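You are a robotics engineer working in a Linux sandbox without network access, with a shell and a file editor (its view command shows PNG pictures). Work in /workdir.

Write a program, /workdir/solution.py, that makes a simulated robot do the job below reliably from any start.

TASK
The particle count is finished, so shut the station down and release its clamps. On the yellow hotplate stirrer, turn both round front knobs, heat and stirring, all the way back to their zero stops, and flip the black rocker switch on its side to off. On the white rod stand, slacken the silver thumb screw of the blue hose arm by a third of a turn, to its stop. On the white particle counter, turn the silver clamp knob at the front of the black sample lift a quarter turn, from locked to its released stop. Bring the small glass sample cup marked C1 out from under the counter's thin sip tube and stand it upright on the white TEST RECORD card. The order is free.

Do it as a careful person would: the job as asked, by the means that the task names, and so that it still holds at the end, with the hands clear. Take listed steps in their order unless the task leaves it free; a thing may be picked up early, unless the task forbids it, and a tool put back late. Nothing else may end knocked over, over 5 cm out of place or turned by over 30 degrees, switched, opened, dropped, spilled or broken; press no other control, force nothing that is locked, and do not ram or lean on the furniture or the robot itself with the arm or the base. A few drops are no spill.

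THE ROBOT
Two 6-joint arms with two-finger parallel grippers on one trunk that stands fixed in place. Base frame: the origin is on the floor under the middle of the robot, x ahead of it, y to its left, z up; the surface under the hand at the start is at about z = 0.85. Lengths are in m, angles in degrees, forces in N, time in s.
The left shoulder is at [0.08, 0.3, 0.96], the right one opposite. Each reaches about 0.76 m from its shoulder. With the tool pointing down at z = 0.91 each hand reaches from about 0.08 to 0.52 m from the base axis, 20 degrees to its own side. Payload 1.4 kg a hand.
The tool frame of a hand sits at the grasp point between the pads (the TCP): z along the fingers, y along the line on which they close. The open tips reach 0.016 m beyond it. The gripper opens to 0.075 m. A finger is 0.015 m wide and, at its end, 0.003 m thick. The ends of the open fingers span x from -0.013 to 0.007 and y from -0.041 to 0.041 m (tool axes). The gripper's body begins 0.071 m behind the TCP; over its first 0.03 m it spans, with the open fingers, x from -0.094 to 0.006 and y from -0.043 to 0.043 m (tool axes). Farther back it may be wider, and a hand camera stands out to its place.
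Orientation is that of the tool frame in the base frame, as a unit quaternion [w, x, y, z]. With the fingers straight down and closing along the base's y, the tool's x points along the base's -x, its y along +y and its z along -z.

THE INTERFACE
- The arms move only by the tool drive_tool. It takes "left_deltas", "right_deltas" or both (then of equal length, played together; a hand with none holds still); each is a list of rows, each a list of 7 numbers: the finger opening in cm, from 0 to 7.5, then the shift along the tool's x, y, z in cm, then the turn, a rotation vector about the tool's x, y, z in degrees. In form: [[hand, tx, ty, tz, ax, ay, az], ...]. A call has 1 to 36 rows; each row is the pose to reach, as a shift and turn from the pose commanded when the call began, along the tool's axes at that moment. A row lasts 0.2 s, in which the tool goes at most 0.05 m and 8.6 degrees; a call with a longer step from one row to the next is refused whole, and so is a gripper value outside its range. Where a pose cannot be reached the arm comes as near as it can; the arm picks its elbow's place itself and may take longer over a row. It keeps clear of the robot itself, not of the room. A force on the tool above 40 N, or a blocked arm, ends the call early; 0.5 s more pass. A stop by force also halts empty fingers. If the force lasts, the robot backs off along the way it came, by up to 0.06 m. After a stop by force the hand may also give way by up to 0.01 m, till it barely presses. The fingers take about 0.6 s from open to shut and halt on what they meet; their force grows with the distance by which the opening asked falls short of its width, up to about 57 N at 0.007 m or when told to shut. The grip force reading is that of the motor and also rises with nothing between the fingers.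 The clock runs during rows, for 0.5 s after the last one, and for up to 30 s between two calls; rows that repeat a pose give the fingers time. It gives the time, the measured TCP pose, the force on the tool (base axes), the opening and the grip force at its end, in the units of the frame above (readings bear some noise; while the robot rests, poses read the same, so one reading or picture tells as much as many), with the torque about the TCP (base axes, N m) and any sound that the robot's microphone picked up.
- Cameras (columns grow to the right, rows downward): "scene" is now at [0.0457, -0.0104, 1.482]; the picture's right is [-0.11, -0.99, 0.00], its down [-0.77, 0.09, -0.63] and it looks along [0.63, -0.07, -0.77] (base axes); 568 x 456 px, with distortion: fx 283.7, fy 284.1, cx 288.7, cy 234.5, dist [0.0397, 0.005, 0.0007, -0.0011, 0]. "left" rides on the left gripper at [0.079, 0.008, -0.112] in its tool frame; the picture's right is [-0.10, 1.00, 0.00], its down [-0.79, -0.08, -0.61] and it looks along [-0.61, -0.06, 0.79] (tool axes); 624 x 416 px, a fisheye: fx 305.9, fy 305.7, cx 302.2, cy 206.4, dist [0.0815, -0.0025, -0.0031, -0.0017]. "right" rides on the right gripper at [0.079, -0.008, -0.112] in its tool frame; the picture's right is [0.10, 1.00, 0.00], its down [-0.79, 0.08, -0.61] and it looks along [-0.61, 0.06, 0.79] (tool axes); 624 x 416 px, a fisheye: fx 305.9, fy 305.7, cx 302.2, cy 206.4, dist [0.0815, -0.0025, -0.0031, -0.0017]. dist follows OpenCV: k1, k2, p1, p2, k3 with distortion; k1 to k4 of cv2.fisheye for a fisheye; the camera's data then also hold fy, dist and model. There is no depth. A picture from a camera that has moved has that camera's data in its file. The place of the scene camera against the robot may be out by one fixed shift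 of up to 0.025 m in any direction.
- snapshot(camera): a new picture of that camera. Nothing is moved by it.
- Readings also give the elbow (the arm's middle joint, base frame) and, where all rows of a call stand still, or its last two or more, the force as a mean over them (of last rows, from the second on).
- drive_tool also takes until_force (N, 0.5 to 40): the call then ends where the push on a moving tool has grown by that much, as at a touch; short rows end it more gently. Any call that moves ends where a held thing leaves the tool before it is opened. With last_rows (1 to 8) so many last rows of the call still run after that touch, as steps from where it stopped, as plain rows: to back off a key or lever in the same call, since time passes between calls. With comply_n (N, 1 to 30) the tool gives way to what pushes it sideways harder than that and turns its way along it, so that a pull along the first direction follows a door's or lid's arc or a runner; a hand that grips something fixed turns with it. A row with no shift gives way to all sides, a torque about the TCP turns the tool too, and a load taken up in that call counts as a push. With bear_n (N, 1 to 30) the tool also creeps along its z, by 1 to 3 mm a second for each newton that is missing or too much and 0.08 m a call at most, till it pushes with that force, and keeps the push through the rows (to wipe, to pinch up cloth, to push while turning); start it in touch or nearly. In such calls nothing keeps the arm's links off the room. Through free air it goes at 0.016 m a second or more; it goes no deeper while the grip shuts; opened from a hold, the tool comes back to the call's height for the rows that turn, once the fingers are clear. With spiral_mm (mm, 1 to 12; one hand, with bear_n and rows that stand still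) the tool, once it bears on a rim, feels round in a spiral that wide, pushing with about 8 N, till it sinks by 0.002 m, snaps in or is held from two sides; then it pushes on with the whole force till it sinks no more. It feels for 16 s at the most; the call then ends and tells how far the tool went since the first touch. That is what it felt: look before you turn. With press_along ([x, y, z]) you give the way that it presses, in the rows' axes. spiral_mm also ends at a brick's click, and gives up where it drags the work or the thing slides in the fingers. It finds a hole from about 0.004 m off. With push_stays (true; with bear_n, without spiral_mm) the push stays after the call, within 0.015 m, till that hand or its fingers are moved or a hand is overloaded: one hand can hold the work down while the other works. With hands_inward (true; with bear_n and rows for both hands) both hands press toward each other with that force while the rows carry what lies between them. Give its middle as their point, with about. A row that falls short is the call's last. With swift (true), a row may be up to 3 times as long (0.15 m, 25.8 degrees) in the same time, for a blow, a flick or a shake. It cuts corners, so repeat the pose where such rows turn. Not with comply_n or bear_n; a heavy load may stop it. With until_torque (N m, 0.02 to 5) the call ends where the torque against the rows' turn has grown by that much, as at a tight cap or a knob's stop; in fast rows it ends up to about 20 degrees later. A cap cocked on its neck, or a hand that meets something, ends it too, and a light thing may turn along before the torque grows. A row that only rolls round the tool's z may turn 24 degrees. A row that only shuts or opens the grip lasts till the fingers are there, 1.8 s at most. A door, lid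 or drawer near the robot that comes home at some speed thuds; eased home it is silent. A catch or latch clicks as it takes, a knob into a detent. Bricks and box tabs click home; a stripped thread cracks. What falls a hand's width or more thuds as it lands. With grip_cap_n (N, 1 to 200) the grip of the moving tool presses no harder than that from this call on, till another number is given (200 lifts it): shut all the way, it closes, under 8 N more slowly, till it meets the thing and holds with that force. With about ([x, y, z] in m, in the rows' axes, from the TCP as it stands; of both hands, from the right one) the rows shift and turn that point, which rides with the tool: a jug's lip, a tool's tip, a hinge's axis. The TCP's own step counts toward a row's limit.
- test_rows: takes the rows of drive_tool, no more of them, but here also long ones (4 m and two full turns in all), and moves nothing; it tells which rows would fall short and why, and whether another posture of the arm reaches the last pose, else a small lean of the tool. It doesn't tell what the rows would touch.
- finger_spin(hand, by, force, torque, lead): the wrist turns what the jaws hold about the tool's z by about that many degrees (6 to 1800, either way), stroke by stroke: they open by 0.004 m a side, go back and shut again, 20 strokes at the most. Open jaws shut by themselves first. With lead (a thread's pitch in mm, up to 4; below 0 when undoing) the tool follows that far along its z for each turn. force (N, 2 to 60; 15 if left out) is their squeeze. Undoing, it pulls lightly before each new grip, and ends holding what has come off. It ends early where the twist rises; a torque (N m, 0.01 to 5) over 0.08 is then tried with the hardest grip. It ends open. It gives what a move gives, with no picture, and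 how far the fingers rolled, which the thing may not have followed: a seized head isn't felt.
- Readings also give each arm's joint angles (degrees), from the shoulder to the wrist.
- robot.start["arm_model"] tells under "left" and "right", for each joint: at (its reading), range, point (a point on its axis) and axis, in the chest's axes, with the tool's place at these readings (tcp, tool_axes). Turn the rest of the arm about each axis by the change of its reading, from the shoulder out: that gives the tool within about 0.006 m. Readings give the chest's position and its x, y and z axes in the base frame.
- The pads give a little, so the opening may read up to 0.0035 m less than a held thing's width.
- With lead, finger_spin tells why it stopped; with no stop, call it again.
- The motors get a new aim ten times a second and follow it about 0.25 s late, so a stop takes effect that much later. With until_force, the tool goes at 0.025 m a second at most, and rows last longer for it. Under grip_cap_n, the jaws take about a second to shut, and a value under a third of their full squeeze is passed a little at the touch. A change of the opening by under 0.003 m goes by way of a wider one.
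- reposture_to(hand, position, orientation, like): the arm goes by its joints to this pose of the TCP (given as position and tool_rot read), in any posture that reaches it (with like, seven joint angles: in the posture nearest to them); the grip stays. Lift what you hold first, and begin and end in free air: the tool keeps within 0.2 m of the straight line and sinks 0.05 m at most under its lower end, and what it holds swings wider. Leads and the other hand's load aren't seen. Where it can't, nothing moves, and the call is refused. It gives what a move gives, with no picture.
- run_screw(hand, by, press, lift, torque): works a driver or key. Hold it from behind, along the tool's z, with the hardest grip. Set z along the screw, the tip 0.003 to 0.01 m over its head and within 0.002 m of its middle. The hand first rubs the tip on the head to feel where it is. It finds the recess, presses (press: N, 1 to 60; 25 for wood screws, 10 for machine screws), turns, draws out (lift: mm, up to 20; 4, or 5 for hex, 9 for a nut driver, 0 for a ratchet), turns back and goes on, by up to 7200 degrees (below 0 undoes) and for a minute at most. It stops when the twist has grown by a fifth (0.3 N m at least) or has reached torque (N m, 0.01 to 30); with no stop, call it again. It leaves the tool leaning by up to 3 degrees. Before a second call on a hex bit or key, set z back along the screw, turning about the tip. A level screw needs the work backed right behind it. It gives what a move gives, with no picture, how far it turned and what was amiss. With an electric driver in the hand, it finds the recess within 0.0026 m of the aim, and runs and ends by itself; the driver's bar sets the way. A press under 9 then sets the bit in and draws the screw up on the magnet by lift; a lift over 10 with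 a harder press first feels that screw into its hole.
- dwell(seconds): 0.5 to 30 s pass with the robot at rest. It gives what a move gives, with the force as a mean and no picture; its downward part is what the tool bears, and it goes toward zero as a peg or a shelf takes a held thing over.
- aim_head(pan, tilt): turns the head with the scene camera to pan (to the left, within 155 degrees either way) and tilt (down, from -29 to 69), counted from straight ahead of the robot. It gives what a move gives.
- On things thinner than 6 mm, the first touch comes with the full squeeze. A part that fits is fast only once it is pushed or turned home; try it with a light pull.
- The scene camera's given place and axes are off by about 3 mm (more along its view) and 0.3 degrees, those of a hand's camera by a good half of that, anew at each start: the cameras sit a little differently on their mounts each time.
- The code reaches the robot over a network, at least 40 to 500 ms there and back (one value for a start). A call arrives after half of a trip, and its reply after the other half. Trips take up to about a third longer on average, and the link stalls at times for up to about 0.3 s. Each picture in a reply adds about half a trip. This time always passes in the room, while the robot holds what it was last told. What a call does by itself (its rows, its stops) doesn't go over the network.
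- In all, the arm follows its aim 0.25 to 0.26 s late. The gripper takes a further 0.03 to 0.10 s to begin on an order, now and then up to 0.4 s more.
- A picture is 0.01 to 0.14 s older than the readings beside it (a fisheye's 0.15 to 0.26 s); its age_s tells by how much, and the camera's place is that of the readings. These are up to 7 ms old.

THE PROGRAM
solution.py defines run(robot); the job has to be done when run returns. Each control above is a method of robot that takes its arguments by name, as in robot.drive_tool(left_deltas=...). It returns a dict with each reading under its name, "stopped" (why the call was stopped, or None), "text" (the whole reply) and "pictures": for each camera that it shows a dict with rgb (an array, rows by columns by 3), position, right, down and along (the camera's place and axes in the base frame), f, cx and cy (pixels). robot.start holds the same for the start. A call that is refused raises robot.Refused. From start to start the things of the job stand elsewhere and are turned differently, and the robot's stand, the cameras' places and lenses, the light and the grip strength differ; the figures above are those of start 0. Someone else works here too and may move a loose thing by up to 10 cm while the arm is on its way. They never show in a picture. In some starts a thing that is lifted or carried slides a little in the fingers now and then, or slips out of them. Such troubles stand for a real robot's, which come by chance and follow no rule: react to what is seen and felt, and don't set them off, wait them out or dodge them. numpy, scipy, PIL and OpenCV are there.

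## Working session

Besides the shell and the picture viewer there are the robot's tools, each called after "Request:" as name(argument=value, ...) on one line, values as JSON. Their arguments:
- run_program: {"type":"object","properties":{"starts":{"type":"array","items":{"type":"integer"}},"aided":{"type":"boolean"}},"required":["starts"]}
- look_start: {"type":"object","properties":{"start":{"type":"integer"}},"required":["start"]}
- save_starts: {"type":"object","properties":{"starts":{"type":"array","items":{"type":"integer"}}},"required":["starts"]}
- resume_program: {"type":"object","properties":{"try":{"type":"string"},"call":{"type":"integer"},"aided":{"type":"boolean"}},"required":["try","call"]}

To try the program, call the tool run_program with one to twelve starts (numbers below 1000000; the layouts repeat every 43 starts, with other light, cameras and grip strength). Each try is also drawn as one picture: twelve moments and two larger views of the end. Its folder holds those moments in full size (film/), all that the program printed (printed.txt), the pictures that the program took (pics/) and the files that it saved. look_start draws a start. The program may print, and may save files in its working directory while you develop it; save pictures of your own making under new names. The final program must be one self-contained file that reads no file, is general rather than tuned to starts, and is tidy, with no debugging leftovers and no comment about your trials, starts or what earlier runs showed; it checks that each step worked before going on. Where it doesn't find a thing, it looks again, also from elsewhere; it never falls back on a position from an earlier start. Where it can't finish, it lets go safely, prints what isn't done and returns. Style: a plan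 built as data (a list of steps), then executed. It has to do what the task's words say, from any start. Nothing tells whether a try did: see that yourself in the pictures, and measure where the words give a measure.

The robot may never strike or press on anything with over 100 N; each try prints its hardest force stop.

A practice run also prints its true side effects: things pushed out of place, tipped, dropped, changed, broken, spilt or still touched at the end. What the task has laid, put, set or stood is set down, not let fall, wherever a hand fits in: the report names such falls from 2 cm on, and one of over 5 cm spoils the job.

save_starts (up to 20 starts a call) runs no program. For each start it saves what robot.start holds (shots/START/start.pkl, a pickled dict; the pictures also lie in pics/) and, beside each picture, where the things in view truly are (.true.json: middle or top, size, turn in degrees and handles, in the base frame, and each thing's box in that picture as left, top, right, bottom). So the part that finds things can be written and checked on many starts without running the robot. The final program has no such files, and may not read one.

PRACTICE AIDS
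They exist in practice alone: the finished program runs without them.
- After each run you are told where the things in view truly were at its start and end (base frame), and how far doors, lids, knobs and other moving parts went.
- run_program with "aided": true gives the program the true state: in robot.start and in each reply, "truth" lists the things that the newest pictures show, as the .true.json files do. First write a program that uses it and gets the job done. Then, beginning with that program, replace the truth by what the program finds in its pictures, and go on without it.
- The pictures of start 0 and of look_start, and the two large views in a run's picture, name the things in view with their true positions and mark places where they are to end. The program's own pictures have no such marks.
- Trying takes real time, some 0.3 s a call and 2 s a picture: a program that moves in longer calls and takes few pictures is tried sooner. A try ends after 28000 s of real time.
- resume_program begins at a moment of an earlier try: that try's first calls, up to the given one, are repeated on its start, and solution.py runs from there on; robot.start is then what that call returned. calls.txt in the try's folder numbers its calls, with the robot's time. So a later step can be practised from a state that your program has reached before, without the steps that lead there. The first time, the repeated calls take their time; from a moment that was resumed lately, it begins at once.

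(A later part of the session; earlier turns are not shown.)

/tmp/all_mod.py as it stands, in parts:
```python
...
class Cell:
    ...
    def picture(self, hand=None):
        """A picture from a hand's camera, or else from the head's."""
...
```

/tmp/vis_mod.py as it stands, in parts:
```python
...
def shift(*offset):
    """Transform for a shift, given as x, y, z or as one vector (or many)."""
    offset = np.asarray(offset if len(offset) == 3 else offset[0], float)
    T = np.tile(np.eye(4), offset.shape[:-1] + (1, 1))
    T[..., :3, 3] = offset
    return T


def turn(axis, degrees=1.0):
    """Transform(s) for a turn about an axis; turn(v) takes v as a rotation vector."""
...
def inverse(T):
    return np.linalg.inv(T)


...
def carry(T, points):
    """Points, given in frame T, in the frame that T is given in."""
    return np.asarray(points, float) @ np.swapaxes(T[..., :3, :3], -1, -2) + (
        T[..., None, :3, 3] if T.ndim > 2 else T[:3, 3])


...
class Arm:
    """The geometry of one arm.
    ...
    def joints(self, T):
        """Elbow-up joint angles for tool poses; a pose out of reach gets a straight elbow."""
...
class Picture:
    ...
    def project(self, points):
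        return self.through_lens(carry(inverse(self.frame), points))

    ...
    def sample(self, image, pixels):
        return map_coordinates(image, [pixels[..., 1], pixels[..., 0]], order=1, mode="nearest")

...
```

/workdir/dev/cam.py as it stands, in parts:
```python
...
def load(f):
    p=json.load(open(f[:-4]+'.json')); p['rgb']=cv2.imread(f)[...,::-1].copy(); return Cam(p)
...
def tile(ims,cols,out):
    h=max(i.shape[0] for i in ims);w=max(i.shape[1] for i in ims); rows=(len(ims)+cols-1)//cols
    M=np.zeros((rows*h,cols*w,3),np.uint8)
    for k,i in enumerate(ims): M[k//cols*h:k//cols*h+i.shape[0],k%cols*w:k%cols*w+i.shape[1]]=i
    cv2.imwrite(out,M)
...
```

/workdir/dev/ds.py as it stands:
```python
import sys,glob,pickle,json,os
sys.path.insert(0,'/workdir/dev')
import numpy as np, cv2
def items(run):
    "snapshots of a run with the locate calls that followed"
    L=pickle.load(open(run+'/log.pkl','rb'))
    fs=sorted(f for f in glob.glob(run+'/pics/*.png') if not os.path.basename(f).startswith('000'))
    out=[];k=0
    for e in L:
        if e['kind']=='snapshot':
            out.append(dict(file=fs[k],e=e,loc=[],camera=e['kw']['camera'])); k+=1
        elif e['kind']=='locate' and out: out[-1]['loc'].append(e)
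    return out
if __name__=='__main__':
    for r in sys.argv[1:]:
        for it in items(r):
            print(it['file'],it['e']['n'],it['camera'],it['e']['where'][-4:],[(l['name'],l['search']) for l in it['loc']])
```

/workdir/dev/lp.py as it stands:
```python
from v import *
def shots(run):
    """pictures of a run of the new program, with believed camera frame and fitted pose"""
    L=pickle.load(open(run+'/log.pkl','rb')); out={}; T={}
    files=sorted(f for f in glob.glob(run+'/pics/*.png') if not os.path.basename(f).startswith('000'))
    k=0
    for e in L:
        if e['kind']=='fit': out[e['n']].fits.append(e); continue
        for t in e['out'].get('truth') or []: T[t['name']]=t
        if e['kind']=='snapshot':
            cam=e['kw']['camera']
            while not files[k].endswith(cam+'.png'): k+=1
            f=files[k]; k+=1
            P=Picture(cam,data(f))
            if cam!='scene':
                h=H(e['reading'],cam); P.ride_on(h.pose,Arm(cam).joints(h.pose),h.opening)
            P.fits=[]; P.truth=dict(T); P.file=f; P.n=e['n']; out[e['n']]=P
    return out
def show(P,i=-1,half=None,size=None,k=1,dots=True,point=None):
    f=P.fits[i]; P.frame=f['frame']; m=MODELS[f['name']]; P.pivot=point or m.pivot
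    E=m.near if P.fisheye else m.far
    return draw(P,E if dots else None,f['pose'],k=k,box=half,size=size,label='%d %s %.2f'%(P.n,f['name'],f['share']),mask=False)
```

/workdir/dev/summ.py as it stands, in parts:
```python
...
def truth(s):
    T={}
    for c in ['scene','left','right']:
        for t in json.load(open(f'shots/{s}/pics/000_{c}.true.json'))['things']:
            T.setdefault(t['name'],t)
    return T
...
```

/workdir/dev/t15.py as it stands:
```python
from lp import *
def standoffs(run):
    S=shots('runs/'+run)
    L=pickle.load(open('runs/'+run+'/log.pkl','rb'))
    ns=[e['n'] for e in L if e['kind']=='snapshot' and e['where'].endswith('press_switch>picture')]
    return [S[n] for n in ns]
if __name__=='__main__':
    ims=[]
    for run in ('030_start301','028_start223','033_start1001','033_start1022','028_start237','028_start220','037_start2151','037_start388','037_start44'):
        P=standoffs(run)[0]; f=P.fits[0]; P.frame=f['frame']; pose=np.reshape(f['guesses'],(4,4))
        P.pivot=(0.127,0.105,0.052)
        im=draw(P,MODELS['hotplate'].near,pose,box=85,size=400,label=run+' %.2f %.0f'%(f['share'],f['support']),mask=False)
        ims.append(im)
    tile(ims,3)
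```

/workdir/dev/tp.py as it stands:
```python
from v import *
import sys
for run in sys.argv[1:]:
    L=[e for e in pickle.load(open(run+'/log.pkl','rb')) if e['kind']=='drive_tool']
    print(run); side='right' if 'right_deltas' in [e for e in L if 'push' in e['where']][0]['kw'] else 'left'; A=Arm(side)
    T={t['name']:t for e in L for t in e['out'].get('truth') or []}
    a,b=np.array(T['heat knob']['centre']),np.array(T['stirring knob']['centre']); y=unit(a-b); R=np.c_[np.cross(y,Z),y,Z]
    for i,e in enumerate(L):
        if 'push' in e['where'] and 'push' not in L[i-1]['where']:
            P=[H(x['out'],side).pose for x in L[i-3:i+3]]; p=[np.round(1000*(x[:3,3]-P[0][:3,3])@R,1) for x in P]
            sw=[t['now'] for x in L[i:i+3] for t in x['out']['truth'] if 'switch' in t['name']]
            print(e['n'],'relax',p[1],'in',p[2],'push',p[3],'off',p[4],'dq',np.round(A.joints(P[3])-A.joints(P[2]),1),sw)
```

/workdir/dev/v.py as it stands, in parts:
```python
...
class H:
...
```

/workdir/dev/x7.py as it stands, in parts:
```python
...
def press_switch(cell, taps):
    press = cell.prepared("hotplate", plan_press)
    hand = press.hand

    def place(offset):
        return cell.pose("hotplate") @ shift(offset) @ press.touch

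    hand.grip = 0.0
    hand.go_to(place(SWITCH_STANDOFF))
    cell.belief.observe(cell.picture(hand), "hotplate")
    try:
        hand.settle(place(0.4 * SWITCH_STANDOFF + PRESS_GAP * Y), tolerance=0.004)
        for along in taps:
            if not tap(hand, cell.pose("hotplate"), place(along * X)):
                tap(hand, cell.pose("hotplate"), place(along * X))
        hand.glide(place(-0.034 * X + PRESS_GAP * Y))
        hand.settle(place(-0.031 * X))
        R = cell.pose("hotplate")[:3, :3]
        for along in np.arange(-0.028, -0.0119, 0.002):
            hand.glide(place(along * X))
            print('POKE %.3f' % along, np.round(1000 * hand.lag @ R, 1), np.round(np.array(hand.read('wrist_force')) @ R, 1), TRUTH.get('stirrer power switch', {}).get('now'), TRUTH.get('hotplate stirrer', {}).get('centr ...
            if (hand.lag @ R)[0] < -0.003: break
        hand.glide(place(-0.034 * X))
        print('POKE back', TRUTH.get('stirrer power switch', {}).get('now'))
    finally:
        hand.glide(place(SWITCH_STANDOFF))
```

```bash
cd /workdir && cat > dev/t18.py <<'E'
from t15 import *
from itertools import product
PIV=np.array([0.128,0.104,0.052])
def data_set():
    try: return pickle.load(open('/tmp/rk.pkl','rb'))
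    except Exception: pass
    D=[]
    for r in sorted(glob.glob('runs/0*')):
        run=os.path.basename(r)
        if run[:3] in ('028','029','030','033','034','037'):
            for k,P in enumerate(standoffs(run)):
                f=P.fits[0]; P.frame=f['frame']
                D.append((run[:3]+run[9:],P,np.reshape(f['guesses'],(4,4)),P.truth['stirrer power switch']['now']))
        elif run[:3]>='039' and os.path.exists(r+'/log.pkl'):
            S=[P for P in shots(r).values() if P.fits and P.fits[0]['name']=='look']
            if run in ('039_start44','039_start388'): S=S[:2]
            for P in S:
                P.frame=P.fits[0]['frame']; D.append((run[:3]+run[9:],P,P.fits[0]['pose'],P.truth['stirrer power switch']['now']))
    for d in D: d[1].slopes=None; d[1].channels=None
    pickle.dump(D,open('/tmp/rk.pkl','wb')); return D
def read(P,pose,half=(0.0107,0.002,0.0052),out=0.002,wall=0.1,reach=26,k=3,rim=2.5,show=False,ch=0):
    mid=P.project(carry(pose,PIV))
    v=P.rgb.max(-1) if ch==0 else P.rgb[...,:2].mean(-1)
    n=reach+18
    patch=cv2.resize(cv2.getRectSubPix(np.sqrt(v+5),(2*n,2*n),tuple(map(float,mid))),None,fx=k,fy=k,interpolation=cv2.INTER_CUBIC)
    res=[]
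    for a in np.arange(-17,18,2):
        c=carry(shift(PIV)@turn(Z,a)@shift(0,out,0),np.array(list(product(*[(-h,h) for h in half]))))
        c[:,1]=np.maximum(c[:,1],wall)
        px=(P.project(carry(pose,c))-mid+18)*k-0.5
        hull=cv2.convexHull((16*px).astype(np.int32))
        t=cv2.fillConvexPoly(np.zeros((36*k,36*k),np.float32),hull,1.0,cv2.LINE_8,4)
        w=cv2.GaussianBlur(t,(0,0),rim*k); w=(w>0.1).astype(np.float32)
        t=cv2.GaussianBlur(t,(0,0),0.8*k)
        t0=(t-(t*w).sum()/w.sum())*w
        num=cv2.matchTemplate(patch,t0,cv2.TM_CCORR); s1=cv2.matchTemplate(patch,w,cv2.TM_CCORR); s2=cv2.matchTemplate(patch*patch,w,cv2.TM_CCORR)
        s=-num/np.sqrt((t0**2).sum()*(np.maximum(s2-s1**2/w.sum(),0)+0.3*w.sum()))
        _,m,_,loc=cv2.minMaxLoc(s); res.append((m,a,np.array(loc)/k-reach,hull))
    m,a,off,hull=max(res,key=lambda r:r[0])
    if show:
        im=cv2.resize(cv2.getRectSubPix((255*(P.rgb[...,::-1]/255)**0.6).astype(np.uint8),(36,36),tuple(map(float,mid+off))),None,fx=k,fy=k,interpolation=cv2.INTER_CUBIC)
        cv2.polylines(im,[hull],True,(0,0,255),1,cv2.LINE_AA,4); return m,a,off,im
    return m,a,off
if __name__=='__main__':
    D=data_set(); ims=[]
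    for name,P,pose,true in D:
        m,a,off,im=read(P,pose,show=True)
        cv2.putText(im,'%s'%name,(1,9),0,0.33,(255,0,0),1); cv2.putText(im,'%.0f>%d %.2f'%(true,a,m),(1,104),0,0.36,(255,0,0),1); ims.append(im)
    tile(ims,12)
E
python dev/t18.py
```

```text
(no output)
```

View /workdir/view/a.png

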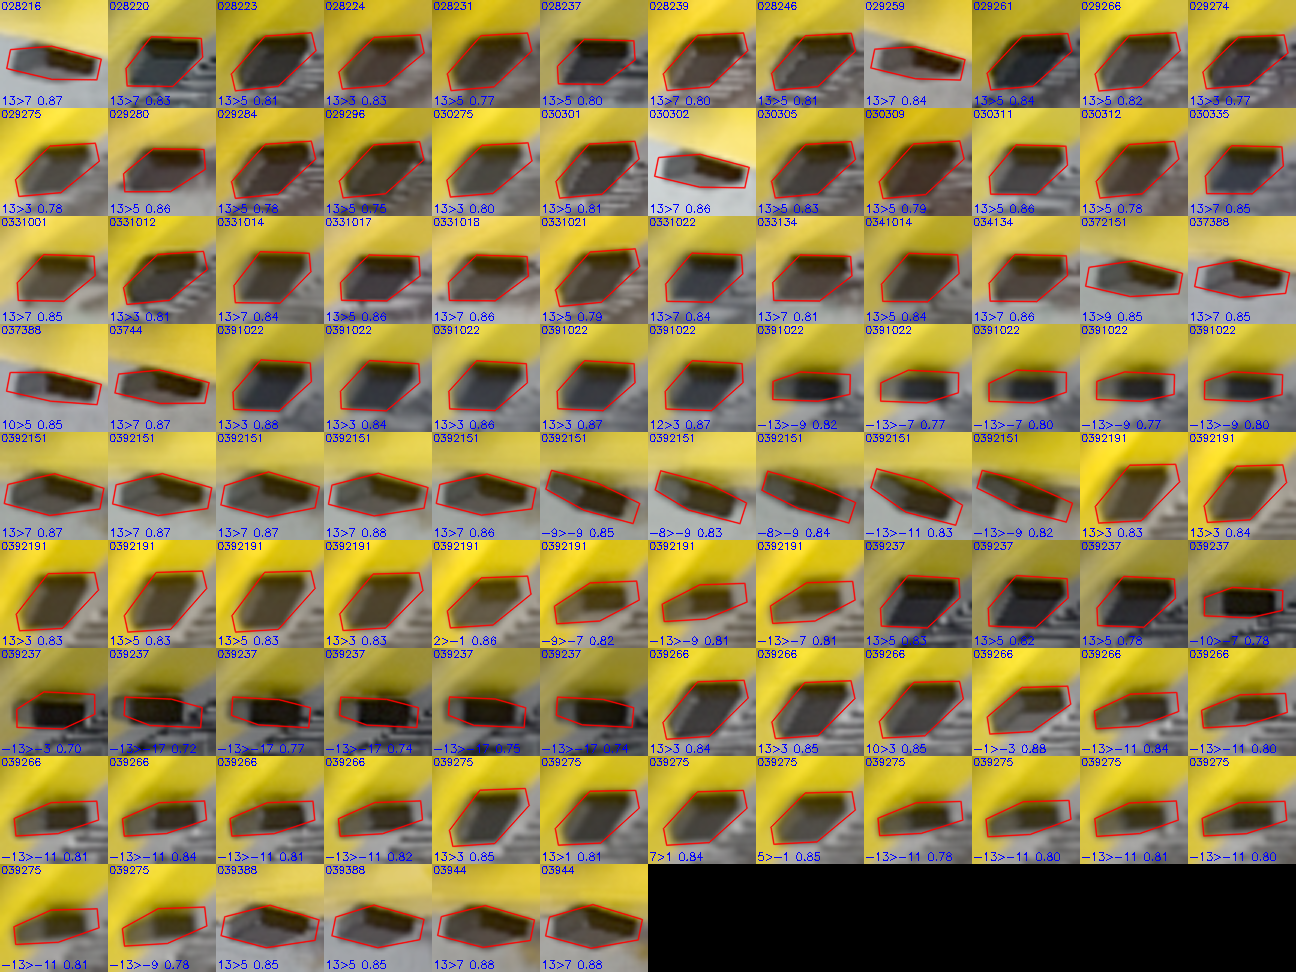

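```bash
cd /workdir && nproc && cat > dev/t19.py <<'E'
from t18 import *
from multiprocessing import Pool
cv2.setNumThreads(1)
D=data_set()
def ev(kw):
    R=[read(P,pose,**kw) for _,P,pose,_ in D[::2]]
    t=np.array([d[3] for d in D[::2]]); a=np.array([r[1] for r in R]); m=np.array([r[0] for r in R])
    return kw,m.mean(),m.min(),(a-t)[t>11].mean(),(a-t)[t>11].std(),(a-t)[t<-11].mean(),(a-t)[t<-11].std(),np.abs(a-t).max()
K=[dict(half=(hl,t,hh),reach=20) for hl in (0.007,0.008,0.009) for t in (0.0015,0.002) for hh in (0.004,0.0045,0.005)]
with Pool() as p:
    for r in p.map(ev,K): print(r[0]['half'],np.round(r[1:],3))
E
time python dev/t19.py
```

```text
2
(0.007, 0.0015, 0.004) [ 0.812  0.723  0.424  5.945  6.146  3.1   16.   ]
(0.007, 0.0015, 0.0045) [ 0.842  0.75   1.758  3.865  6.762  4.279 14.   ]
(0.007, 0.0015, 0.005) [ 0.864  0.776  2.848  1.532  7.377  4.747 18.   ]
(0.007, 0.002, 0.004) [ 0.834  0.734 -2.     3.88   0.762  2.661 14.   ]
(0.007, 0.002, 0.0045) [ 0.861  0.771 -0.727  2.446  2.3    3.124 10.   ]
(0.007, 0.002, 0.005) [ 0.876  0.779  0.061  2.168  3.223  3.648 12.   ]
(0.008, 0.0015, 0.004) [ 0.82   0.744 -2.303  4.24   5.069  2.908 16.   ]
(0.008, 0.0015, 0.0045) [ 0.85   0.769 -0.424  1.766  5.685  3.327 12.   ]
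(0.008, 0.0015, 0.005) [ 0.868  0.752  0.121  1.476  6.3    3.927 14.   ]
(0.008, 0.002, 0.004) [ 0.846  0.749 -4.667  2.308  0.146  2.764 12.   ]
(0.008, 0.002, 0.0045) [ 0.87   0.786 -3.394  1.525  0.454  3.43   8.   ]
(0.008, 0.002, 0.005) [ 0.878  0.755 -2.727  1.471  2.146  3.804 12.   ]
(0.009, 0.0015, 0.004) [ 0.824  0.746 -3.939  2.63   3.223  3.293 14.   ]
(0.009, 0.0015, 0.0045) [ 0.849  0.744 -3.03   1.412  5.069  3.396 12.   ]
(0.009, 0.0015, 0.005) [ 0.86   0.732 -2.182  1.363  5.992  3.608 14.   ]
(0.009, 0.002, 0.004) [ 0.852  0.769 -6.121  1.325 -1.085  2.541  8.5  ]
(0.009, 0.002, 0.0045) [ 0.869  0.766 -5.636  1.256  0.762  2.883  8.   ]
(0.009, 0.002, 0.005) [ 0.867  0.736 -4.97   1.507  1.377  3.174  8.   ]
real	0m39.352s
user	0m56.023s
sys	0m9.607s
```

```bash
cd /workdir && python dev/tp.py runs/039_start2151 runs/037_start388 runs/039_start2191 | cut -c1-170; cat > dev/t20.py <<'E'
from t18 import *
D=data_set(); out={}
for name,P,pose,true in D:
    m,a,off=read(P,pose,half=(0.0075,0.002,0.005))
    p0=P.project(carry(pose,PIV)); J=np.array([(P.project(carry(pose,PIV+0.001*e))-p0) for e in np.eye(3)]).T
    yz=np.linalg.solve(J[:,1:],off)
    out.setdefault(name,[]).append(yz)
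for n,v in out.items(): print(n,'y',np.round(np.mean(v,0)[0],1),'z',np.round(np.array(v)[:,1],1) if len(v)>1 else round(v[0][1],1),end=' ;  ')
E
python dev/t20.py
```

```text
runs/039_start2151
25 relax [ 1.2 -1.   1.2] in [  6.8 -12.7   1.6] push [ 10.9 -17.9   5.5] off [ 10.9 -14.3   6.3] dq [-0.6 -0.3  0.2 -0.9 -0.3 -0.2] [13.0, 13.0, 13.0]
38 relax [  0.4  -0.2 -15. ] in [  6.6 -14.1 -15.7] push [  9.3 -24.7 -18. ] off [  9.  -22.5 -19.4] dq [-0.8 -0.1  0.9 -0.9  0.4 -0.2] [13.0, 13.0, 13.0]
55 relax [1.5 1.4 4.6] in [  7.1 -11.8   1.6] push [ 12.  -16.3   4.9] off [ 10.2 -14.5   0.5] dq [-0.6  0.4 -1.2  0.1 -0.3 -0.3] [13.0, 12.9, 12.9]
71 relax [-0.5  1.  -0.2] in [  6.5 -13.9  -1. ] push [ 10.  -17.2   1.5] off [ 10.1 -14.6   0.5] dq [-0.4  0.3 -1.   0.2 -0.2  0. ] [12.7, 12.6, 12.6]
86 relax [-0.9 -0.4 -1.1] in [  6.  -14.1  -2.3] push [ 11.4 -17.1   2.4] off [ 11.7 -14.1   2.8] dq [-0.6  0.1 -0.7 -0.7 -0.8 -0.3] [-9.2, -9.2, -9.2]
99 relax [0.2 2.3 1.1] in [  5.3 -12.6  -6.4] push [  8.9 -16.7  -5.4] off [  8.6 -14.4  -6.5] dq [-0.4  1.5 -3.3  1.9  0.3 -0. ] [-8.5, -8.2, -8.2]
112 relax [-1.3 -0.7 -8.3] in [  5.2 -15.1 -18.1] push [  9.9 -25.3 -15.8] off [  8.6 -24.9 -33.4] dq [-0.9  0.8 -2.   1.   0.5 -0.1] [-8.2, -8.2, -8.2]
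125 relax [ 0.9  1.2 -0.4] in [  7.3 -11.6   2.1] push [ 11.5 -15.6   8.4] off [ 11.1 -15.9  12.7] dq [-0.6 -1.5  2.4 -2.4 -0.7 -0.1] [-9.1, -12.9, -12.9]
runs/037_start388
22 relax [-0.3  0.2 -0.6] in [  5.9 -13.2  -1. ] push [ 10.9 -19.5   1.1] off [ 10.1 -17.3  -0.8] dq [-0.7  0.5 -1.1 -0.1 -0.1 -0.2] [13.0, 13.0, 13.0]
29 relax [ 0.1 -0.2  0.1] in [  5.  -12.2  -1.5] push [  7.6 -19.1  -1.8] off [  7.  -16.4  -2.3] dq [-0.6 -0.8  2.1 -2.  -0.2 -0.1] [13.0, 13.0, 13.0]
36 relax [ 0.2  0.7 -0.6] in [  7.2 -11.2   1.8] push [  9.6 -24.9  -9. ] off [  7.8 -23.  -11.5] dq [-1.1 -0.8  3.2 -0.7 -0.1  0.2] [13.0, 13.0, 13.0]
43 relax [0.1 0.2 0.9] in [  4.6 -11.8   1.1] push [  8.9 -18.6   5.1] off [  7.3 -15.3   2.2] dq [-0.7 -0.3 -0.2  0.1 -0.3 -0.1] [11.3, 11.3, 11.3]
52 relax [ 1.5  1.8 10.7] in [  8.3 -10.8  16.7] push [ 14.4 -29.3  29.8] off [ 13.  -28.4  21.3] dq [-1.5 -4.   6.8 -5.5  0.5 -0. ] [11.3, 11.3, 11.3]
60 relax [ -1.3  -1.2 -11.9] in [  4.1 -15.   -8.5] push [  7.2 -25.2 -13.7] off [  6.7 -21.7 -16.7] dq [-0.8  4.4 -8.8  6.1  0.5  0.7] [10.3, 9.8, 9.8]
74 relax [-0.3  1.9 -0.6] in [  5.7 -13.6  -2.4] push [ 11.9 -17.3   4.6] off [ 12.2 -14.7   4.9] dq [-0.6  0.6 -2.6  1.3 -0.5 -0.2] [5.8, 4.8, 4.8]
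80 relax [ 1.  -1.8  0.5] in [  6.2 -14.    0.5] push [ 12.  -18.1   6.9] off [ 12.1 -12.3   9.5] dq [-0.6  0.4 -1.4 -0.5 -0.4 -0.2] [-5.8, -6.2, -6.2]
86 relax [-0.4 -1.2 -5.1] in [  5.1 -13.9  -3.7] push [  8.2 -17.   -0.9] off [  7.7 -14.5  -1.6] dq [-0.4 -0.1 -0.1 -0.5 -0.3  0.1] [-10.1, -9.8, -9.8]
92 relax [-2.3 -3.2 -9.6] in [  4.6 -12.3   3.1] push [  8.  -17.3   3.9] off [  9.5 -14.   11.9] dq [-0.5  0.3 -1.   0.7 -0.3  0.2] [-10.2, -10.7, -10.7]
101 relax [ 0.3 -0.7  2.4] in [  5.9 -13.7   5.1] push [  8.6 -18.8   3.8] off [  9.7 -12.8  13.2] dq [-0.5  1.3 -2.9  2.4 -0.2  0.1] [-11.1, -11.3, -11.4]
runs/039_start2191
18 relax [0.  1.4 0.8] in [  0.  -12.7   0.9] push [ -0.8 -29.2   3. ] off [ -0.2 -28.1   3.7] dq [-1.4  0.  -0.2 -0.   0.3 -0.5] [13.0, 13.0, 13.0]
28 relax [1.3 1.  2.5] in [  1.4 -13.6   2.8] push [  1.8 -25.4   5.9] off [  2.  -23.8   6. ] dq [-1.   0.1 -0.4 -0.2  0.3 -0.4] [13.0, 13.0, 13.0]
38 relax [0.4 0.4 0.6] in [  0.2 -15.    1.1] push [  0.7 -23.8   2.9] off [  1.6 -22.4   4.6] dq [-0.8  0.2 -0.5 -0.   0.1 -0.1] [13.0, 13.0, 13.0]
48 relax [0.2 1.8 1.1] in [ -0.2 -12.4   1.7] push [  0.2 -22.9   5.1] off [  0.2 -21.3   4.6] dq [-0.9  0.2 -1.1  0.9  0.1 -0.1] [13.0, 13.0, 13.0]
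61 relax [0.1 0.5 0.8] in [ -1.3 -13.2  -1. ] push [ -0.9 -23.3   1.8] off [ -0.4 -20.8   1.5] dq [-0.9  0.  -0.5  0.3  0.  -0.4] [12.9, 12.9, 12.9]
72 relax [-0.4  0.2  0.1] in [  0.  -15.6   0.9] push [ -0.  -23.1   0.3] off [  1.  -21.6   0.3] dq [-0.7 -0.1  0.4 -0.4 -0.4 -0.2] [2.7, 1.9, 1.9]
82 relax [0.9 1.4 2.2] in [  0.1 -12.6   2.3] push [  0.1 -24.2   3.3] off [  0.9 -22.7   4.2] dq [-1.   0.   0.1 -0.6  0.1 -0.6] [-8.6, -9.1, -9.1]
92 relax [0.5 1.7 0. ] in [ -0.5 -13.6  -0.4] push [  0.5 -24.3   1.7] off [  1.1 -22.9   1.4] dq [-1.  -0.1  0.4 -1.3 -0.2 -0.4] [-13.0, -13.0, -13.0]
102 relax [0.9 2.6 1.3] in [  0.5 -12.2   1.8] push [  1.5 -26.    4.6] off [  2.4 -23.1   3.7] dq [-1.2  0.  -0.  -1.1  0.  -0.5] [-13.0, -13.0, -13.0]
028216 y -0.5 z 1.4 ;  028220 y -3.5 z -2.9 ;  028223 y 1.8 z 2.0 ;  028224 y 2.4 z 0.9 ;  028231 y 0.2 z -2.5 ;  028237 y 0.1 z 3.7 ;  028239 y -4.4 z -1.3 ;  028246 y 1.4 z 2.1 ;  029259 y 2.7 z 0.8 ;  029261 y 1.1 z 0.7 ;  029266 y 1.4 z -0.9 ;  029274 y -0.2 z -3.8 ;  029275 y -3.1 z -3.7 ;  029280 y 1.7 z 2.2 ;  029284 y 0.5 z -4.1 ;  029296 y -2.0 z -0.9 ;  030275 y -2.7 z -3.6 ;  030301 y -3.5 z 2.2 ;  030302 y 4.8 z 2.9 ;  030305 y -1.8 z -3.4 ;  030309 y -2.2 z -3.0 ;  030311 y 0.2 z -3.3 ;  030312 y -4.9 z -3.3 ;  030335 y -3.8 z 0.3 ;  0331001 y -1.4 z 1.9 ;  0331012 y 0.0 z 5.4 ;  0331014 y -4.4 z -2.6 ;  0331017 y 0.2 z -1.5 ;  0331018 y 2.7 z -1.5 ;  0331021 y -0.6 z -0.8 ;  0331022 y -2.5 z -2.9 ;  033134 y 2.5 z 0.7 ;  0341014 y -4.7 z -2.7 ;  034134 y 3.1 z 0.9 ;  0372151 y -4.6 z 7.7 ;  037388 y -0.7 z [5.4 3.8] ;  03744 y 1.4 z 0.7 ;  0391022 y 1.4 z [0.  0.9 1.1 0.9 0.7 0.5 0.3 0.  0.5 0.5] ;  0392151 y -0.3 z [7.6 7.4 7.1 7.6 8.  7.1 6.6 6.8 6.9 8.4] ;  0392191 y -6.6 z [1.5 1.9 1.9 2.  2.1 2.2 1.5 1.2 1.4 1. ] ;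  039237 y 4.0 z [4.  4.6 4.8 3.3 2.9 3.7 2.9 2.9 3.8 4.2] ;  039266 y 2.6 z [-0.7 -0.1 -0.1 -0.2 -1.2 -0.7 -1.1 -0.7 -0.7 -1.3] ;  039275 y 0.7 z [-3.9 -2.5 -2.8 -3.  -3.4 -3.1 -4.  -3.6 -3.4 -3.9] ;  039388 y 1.5 z [6.6 5.1] ;  03944 y 4.4 z [1.3 1. ] ;  
```

```bash
cd /workdir && cat > dev/t21.py <<'E'
from v import *
run=sys.argv[1]; lo,hi=int(sys.argv[2]),int(sys.argv[3])
L=[e for e in pickle.load(open(run+'/log.pkl','rb')) if e['kind']=='drive_tool']
side='right'; A=Arm(side); cmd=None
st=json.load(open(run+'/pics/000_right.json'))
for i,e in enumerate(L):
    if side+'_deltas' not in e['kw']: continue
    r=np.array(e['kw'][side+'_deltas'][-1]); P=H(e['out'],side).pose; step=shift(r[1:4]/100)@turn(r[4:])
    if cmd is None: cmd=P
    else: cmd=cmd@step
    if lo<=e['n']<=hi:
        print(e['n'],e['where'][-26:].rjust(26),'q',np.round(A.joints(P)[:5],1),'cmd-q',np.round((A.joints(cmd)-A.joints(P))[:5],1),'z %.1f cz %.1f'%(1000*P[2,3],1000*cmd[2,3]),'F',e['out'][side+'_wrist_force'])
E
python dev/t21.py runs/039_start2151 30 39; python dev/t21.py runs/039_start2151 104 114; python dev/t21.py runs/037_start388 45 61
```

```text
31  switch_trial>settle>glide q [-2.9 87.3 18.6 13.1 49. ] cmd-q [ 0.1 -2.3  2.5 -1.1 -0.4] z 884.7 cz 895.3 F [-2.8, 0.3, -0.3]
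32   switch_trial>settle>trim q [-2.8 82.9 21.1  9.3 48.9] cmd-q [ 0.2  0.1  0.5  1.8 -0.2] z 925.2 cz 914.8 F [4.8, 0.2, -1.6]
33   switch_trial>settle>trim q [-2.7 82.5 23.9  8.8 48.8] cmd-q [ 0.1  1.5 -1.   2.3 -0.1] z 913.5 cz 896.8 F [0.3, -0.7, -0.2]
34 tch_trial>tap>settle>glide q [-4.7 72.2 43.9 -4.4 45.6] cmd-q [-0.2  2.6 -1.4  3.  -0.3] z 922.7 cz 895.4 F [-16.4, 1.1, 2.0]
35 itch_trial>tap>settle>trim q [-4.9 73.2 46.1 -4.5 45.4] cmd-q [-0.2  3.  -2.4  3.1 -0.5] z 897.3 cz 870.6 F [-15.5, 2.4, 2.4]
36     switch_trial>tap>relax q [-4.9 75.3 44.2 -2.8 45.3] cmd-q [ 0.1  1.1  0.1  1.2 -0.2] z 882.3 cz 865.5 F [-9.4, 1.7, 2.0]
37  switch_trial>tap>swing_to q [-6.2 75.2 44.4 -3.  45.2] cmd-q [-0.1  1.1 -0.1  1.3 -0.1] z 881.6 cz 865.3 F [-0.7, 1.0, 0.2]
38      switch_trial>tap>push q [-7.1 75.2 45.3 -3.9 45.6] cmd-q [-1.8  1.2 -0.9  2.2  2.1] z 879.3 cz 868.7 F [1.3, 4.1, 1.4]
39 witch_trial>tap>push>relax q [-6.9 75.6 44.5 -3.2 45.6] cmd-q [-0.1  0.7  0.9  0.4 -0.1] z 877.9 cz 862.3 F [-9.5, 1.2, 2.8]
105  switch_trial>settle>glide q [-3.  84.2 23.  11.  49. ] cmd-q [ 0.2 -0.4  0.1 -0.  -0.3] z 894.0 cz 896.5 F [6.7, 0.0, -0.5]
106   switch_trial>settle>trim q [-2.8 85.3 19.8 12.  49. ] cmd-q [ 0.2 -2.3  3.3 -1.5 -0.3] z 901.0 cz 907.5 F [10.0, -0.8, -4.5]
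107 tch_trial>tap>settle>glide q [-5.5 79.4 30.9  2.1 44.9] cmd-q [-0.1  1.6 -2.   1.5 -0.4] z 913.4 cz 903.5 F [-15.7, 1.5, 0.5]
108 itch_trial>tap>settle>trim q [-5.7 80.5 30.8  2.  44.3] cmd-q [-0.1  1.7 -1.3  1.8 -0.1] z 902.4 cz 886.6 F [-16.0, 2.6, 2.6]
109 itch_trial>tap>settle>trim q [-5.8 81.5 29.8  2.4 44.4] cmd-q [-0.1  1.  -0.   1.4 -0.3] z 896.3 cz 879.8 F [-6.4, 0.2, 2.5]
110     switch_trial>tap>relax q [-5.7 81.8 30.6  2.3 44.3] cmd-q [ 0.1  1.7 -1.2  1.7 -0.1] z 888.0 cz 871.2 F [0.9, -0.2, 1.4]
111  switch_trial>tap>swing_to q [-7.1 83.4 29.1  2.9 44.2] cmd-q [-0.1  0.1  0.4  1.  -0.1] z 878.2 cz 871.0 F [0.8, 0.4, 0.1]
112      switch_trial>tap>push q [-7.9 84.2 27.2  3.9 44.7] cmd-q [-1.8 -0.8  2.5 -0.1  2.1] z 880.5 cz 874.3 F [1.4, 3.5, 0.1]
113 witch_trial>tap>push>relax q [-7.8 88.6 20.7  8.5 44.7] cmd-q [-0.  -2.6  5.2 -2.8 -0.1] z 862.9 cz 863.5 F [6.2, -0.8, -1.3]
114  switch_trial>tap>swing_to q [-6.1 84.4 27.5  3.1 44.6] cmd-q [ 0.6  1.7 -1.7  2.6 -0. ] z 878.2 cz 863.9 F [-13.3, 0.3, 2.5]
45 >press_switch>tap>swing_to q [-4.9 83.5 27.5 -0.5 47.9] cmd-q [ 0.6 -1.2  3.2 -0.8  0.3] z 900.7 cz 894.0 F [4.4, -1.3, 0.2]
46 ss_switch>tap>settle>glide q [-5.1 85.6 25.3  0.8 48. ] cmd-q [ 0.4 -0.4  2.   0.1  0.3] z 889.2 cz 879.6 F [6.9, -0.9, -2.0]
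47 ess_switch>tap>settle>trim q [-5.1 85.6 25.9  0.8 47.9] cmd-q [ 0.5 -0.7  1.1 -0.   0.3] z 884.8 cz 885.2 F [11.8, -1.4, -4.2]
48 ess_switch>tap>settle>trim q [-5.  85.5 25.4  0.8 47.8] cmd-q [ 0.5 -1.3  1.4 -0.3  0.4] z 888.7 cz 894.9 F [1.3, -0.2, -1.6]
49 ess_switch>tap>settle>trim q [-5.1 83.8 27.7 -1.1 48. ] cmd-q [ 0.6 -0.1 -1.1  1.5  0.2] z 896.9 cz 901.0 F [6.0, -0.8, -3.2]
50 off>press_switch>tap>relax q [-5.1 84.4 24.3  1.3 47.9] cmd-q [ 0.3 -1.7  2.9 -1.3  0.3] z 907.6 cz 910.0 F [4.1, 0.1, -1.7]
51 >press_switch>tap>swing_to q [-6.3 85.5 20.9  3.3 48.1] cmd-q [ 0.1 -2.9  6.5 -3.3  0.1] z 913.6 cz 909.7 F [-6.6, 1.1, 1.0]
52 _off>press_switch>tap>push q [-7.8 81.5 27.7 -2.2 48.6] cmd-q [-1.1  0.9  0.   2.1  1.9] z 926.7 cz 911.5 F [5.6, 2.6, -0.6]
53 ress_switch>tap>push>relax q [-7.7 81.9 28.  -1.5 48.4] cmd-q [ 0.2 -2.   2.6 -1.9  0.4] z 918.2 cz 928.6 F [-5.0, 1.4, -1.8]
54 >press_switch>tap>swing_to q [-5.2 79.7 29.7 -4.5 48.6] cmd-q [0.6 0.3 0.5 1.1 0.3] z 939.6 cz 928.9 F [6.9, -0.1, -1.9]
55 ss_switch>tap>settle>glide q [-5.1 91.4 13.8  8.3 48. ] cmd-q [ 0.7 -4.6 10.5 -5.4  0. ] z 881.9 cz 875.4 F [4.9, -1.6, -1.0]
56 ess_switch>tap>settle>trim q [-5.  87.5 21.4  3.6 48. ] cmd-q [ 0.7 -1.9  3.2 -1.2  0.1] z 886.0 cz 887.8 F [-4.9, 0.7, 1.1]
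57 ess_switch>tap>settle>trim q [-4.9 90.2 13.8  7.4 48.1] cmd-q [ 0.6 -5.2 10.8 -5.2  0.1] z 898.6 cz 896.3 F [2.2, -0.6, -0.4]
58 off>press_switch>tap>relax q [-4.9 87.9 20.6  3.5 48. ] cmd-q [ 0.5 -2.1  3.8 -1.3  0.3] z 886.7 cz 887.5 F [6.5, -0.4, -2.8]
59 >press_switch>tap>swing_to q [-6.1 86.3 23.3  2.3 48. ] cmd-q [ 0.3 -0.6  1.4 -0.2  0.3] z 890.1 cz 887.3 F [3.1, 0.0, -1.0]
60 _off>press_switch>tap>push q [-7.  90.7 14.6  8.5 48.5] cmd-q [-1.6 -5.2 10.7 -6.6  2.1] z 884.9 cz 889.6 F [-8.0, 7.4, 2.9]
61 ress_switch>tap>push>relax q [-6.8 89.6 17.1  7.4 47.7] cmd-q [ 0.3 -3.   5.3 -2.2  1. ] z 881.9 cz 885.4 F [6.9, -1.2, -4.0]
```

```bash
cd /workdir && cat > dev/t22.py <<'E'
from t18 import *
from multiprocessing import Pool
cv2.setNumThreads(1)
ROCKER=np.array([0.128,0.106,0.052])
def find(picture,hotplate,half=(0.008,0.002,0.0045),fine=2,coarse=6,ch='max',tone='sqrt',pace=0.00025):
    sight=ROCKER-carry(inverse(hotplate),picture.frame[:3,3]); sight/=sight[0]
    y,z=np.meshgrid(*[pace*np.arange(-80,81)]*2)
    places=ROCKER+np.stack([0*y,y,z],-1)
    v={'max':picture.rgb.max(-1),'rg':picture.rgb[...,:2].mean(-1),'r':picture.rgb[...,0]}[ch]
    v=picture.sample(v,picture.project(carry(hotplate,places)))
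    light={'sqrt':np.sqrt(v+5),'lin':v,'log':np.log(v+20)}[tone]
    found=[]
    for tilt in range(-19,20,2):
        corners=carry(turn(Z,tilt),list(product(*np.outer(half,(-1,1)))))
        outline=cv2.convexHull(np.int32((corners-corners[:,:1]*sight)[:,1:]/pace+50.5))
        patch=cv2.fillConvexPoly(np.zeros((101,101),np.float32),outline,1.0)
        kernel=cv2.GaussianBlur(patch,(0,0),coarse)-cv2.GaussianBlur(patch,(0,0),fine)
        sc=cv2.filter2D(light,-1,kernel)
        k=np.argmax(sc); found.append((sc.flat[k]/np.linalg.norm(kernel),tilt,places.reshape(-1,3)[k],sc.flat[k]/np.abs(kernel).sum()))
    return max(found,key=lambda f:f[0])
D=data_set()
try: REF=pickle.load(open('/tmp/ref.pkl','rb'))
except Exception:
    REF=[]
    for name,P,pose,true in D:
        m,a,off=read(P,pose,half=(0.0075,0.002,0.005))
        p0=P.project(carry(pose,PIV)); J=np.array([(P.project(carry(pose,PIV+0.001*e))-p0) for e in np.eye(3)]).T
        REF.append(np.linalg.solve(J[:,1:],off))
    pickle.dump(REF,open('/tmp/ref.pkl','wb'))
def ev(kw):
    R=[find(P,pose,**kw) for _,P,pose,_ in D]
    t=np.array([d[3] for d in D]); a=np.array([r[1] for r in R]); yz=np.array([1000*(r[2]-ROCKER)[1:] for r in R])-REF
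    on,off=a[t>11],a[t<-12]
    return kw,'pos %s max %.1f'%(np.round(yz.mean(0),1),np.abs(yz).max()),'on %.1f+-%.1f off %.1f+-%.1f max %d sep %.1f'%(on.mean(),on.std(),off.mean(),off.std(),off.max(),(on.mean()-off.mean())/off.std()),'mid',a[(t<=11)&(t>=-12)][np.argsort(t[(t<=11)&(t>=-12)])],'min %.2f'%min(r[3] for r in R)
if __name__=='__main__':
    t=np.array([d[3] for d in D]); print(np.sort(t[(t<=11)&(t>=-12)]))
    K=[dict(half=h,coarse=c,tone=tn) for h in ((0.0075,0.002,0.005),(0.008,0.002,0.0045),(0.009,0.002,0.0045)) for c in (4,7) for tn in ('sqrt','lin')]
    with Pool() as p:
        for r in p.map(ev,K): print(*r[0].values(),*r[1:])
E
time python dev/t22.py
```

```text
[-9.7 -9.2 -9.1 -8.2 -8.2 -0.9  1.9  4.9  7.4  9.8 10.1]
(0.0075, 0.002, 0.005) 4 sqrt pos [-0.2  0.3] max 2.1 on 11.8+-1.9 off -13.4+-3.0 max -9 sep 8.3 mid [ -7  -9  -5  -9 -11   1   7   5   5   5  11] min 1.54
(0.0075, 0.002, 0.005) 4 lin pos [-0.3  0.4] max 2.4 on 12.9+-1.9 off -12.8+-3.9 max -7 sep 6.5 mid [ -7 -11  -3 -11 -11   1   9   7   9   7  13] min 19.73
(0.0075, 0.002, 0.005) 7 sqrt pos [-0.3  0.2] max 1.9 on 11.9+-1.9 off -13.1+-4.0 max -9 sep 6.3 mid [ -7 -11  -5 -11 -13   1   7   5   5   7  11] min 1.73
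(0.0075, 0.002, 0.005) 7 lin pos [-0.4  0.3] max 2.4 on 12.8+-1.9 off -9.4+-5.9 max 3 sep 3.8 mid [ -5 -11  -3 -11 -13   1   9   7   9   7  13] min 22.29
(0.008, 0.002, 0.0045) 4 sqrt pos [-0.2  0.3] max 2.1 on 10.2+-1.8 off -14.1+-2.8 max -9 sep 8.7 mid [ -7  -9  -5  -9 -11   1   5   3   5   3   9] min 1.48
(0.008, 0.002, 0.0045) 4 lin pos [-0.3  0.5] max 2.9 on 11.4+-1.9 off -12.1+-3.5 max -5 sep 6.7 mid [ -7 -11  -5 -11 -11   1   7   5   7   5  11] min 18.99
(0.008, 0.002, 0.0045) 7 sqrt pos [-0.3  0.2] max 1.9 on 10.4+-1.8 off -12.6+-3.7 max -7 sep 6.2 mid [ -7 -11  -5 -11 -11   1   5   3   7   5   9] min 1.72
(0.008, 0.002, 0.0045) 7 lin pos [-0.4  0.5] max 2.6 on 11.7+-1.9 off -10.0+-5.4 max -1 sep 4.0 mid [ -5 -13  -3 -11 -13   1   7   5   7   5  11] min 21.72
(0.009, 0.002, 0.0045) 4 sqrt pos [-0.2  0.2] max 2.1 on 7.8+-1.6 off -13.4+-2.2 max -11 sep 9.7 mid [ -9  -9  -7  -9 -11  -1   3   1   3   3   5] min 1.52
(0.009, 0.002, 0.0045) 4 lin pos [-0.3  0.3] max 2.4 on 8.5+-1.5 off -13.0+-3.3 max -7 sep 6.5 mid [ -9 -11  -7 -11 -11  -1   3   1   3   5   7] min 19.32
(0.009, 0.002, 0.0045) 7 sqrt pos [-0.3  0.2] max 1.9 on 8.1+-1.6 off -12.8+-3.4 max -9 sep 6.2 mid [ -9 -11  -7 -11 -11  -1   3   1   3   5   5] min 1.70
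(0.009, 0.002, 0.0045) 7 lin pos [-0.4  0.3] max 2.4 on 8.6+-1.4 off -10.6+-4.5 max -1 sep 4.3 mid [ -9 -11  -7 -11 -11  -1   3   5   3   5   7] min 22.02
real	2m35.188s
user	4m15.517s
sys	0m9.311s
```

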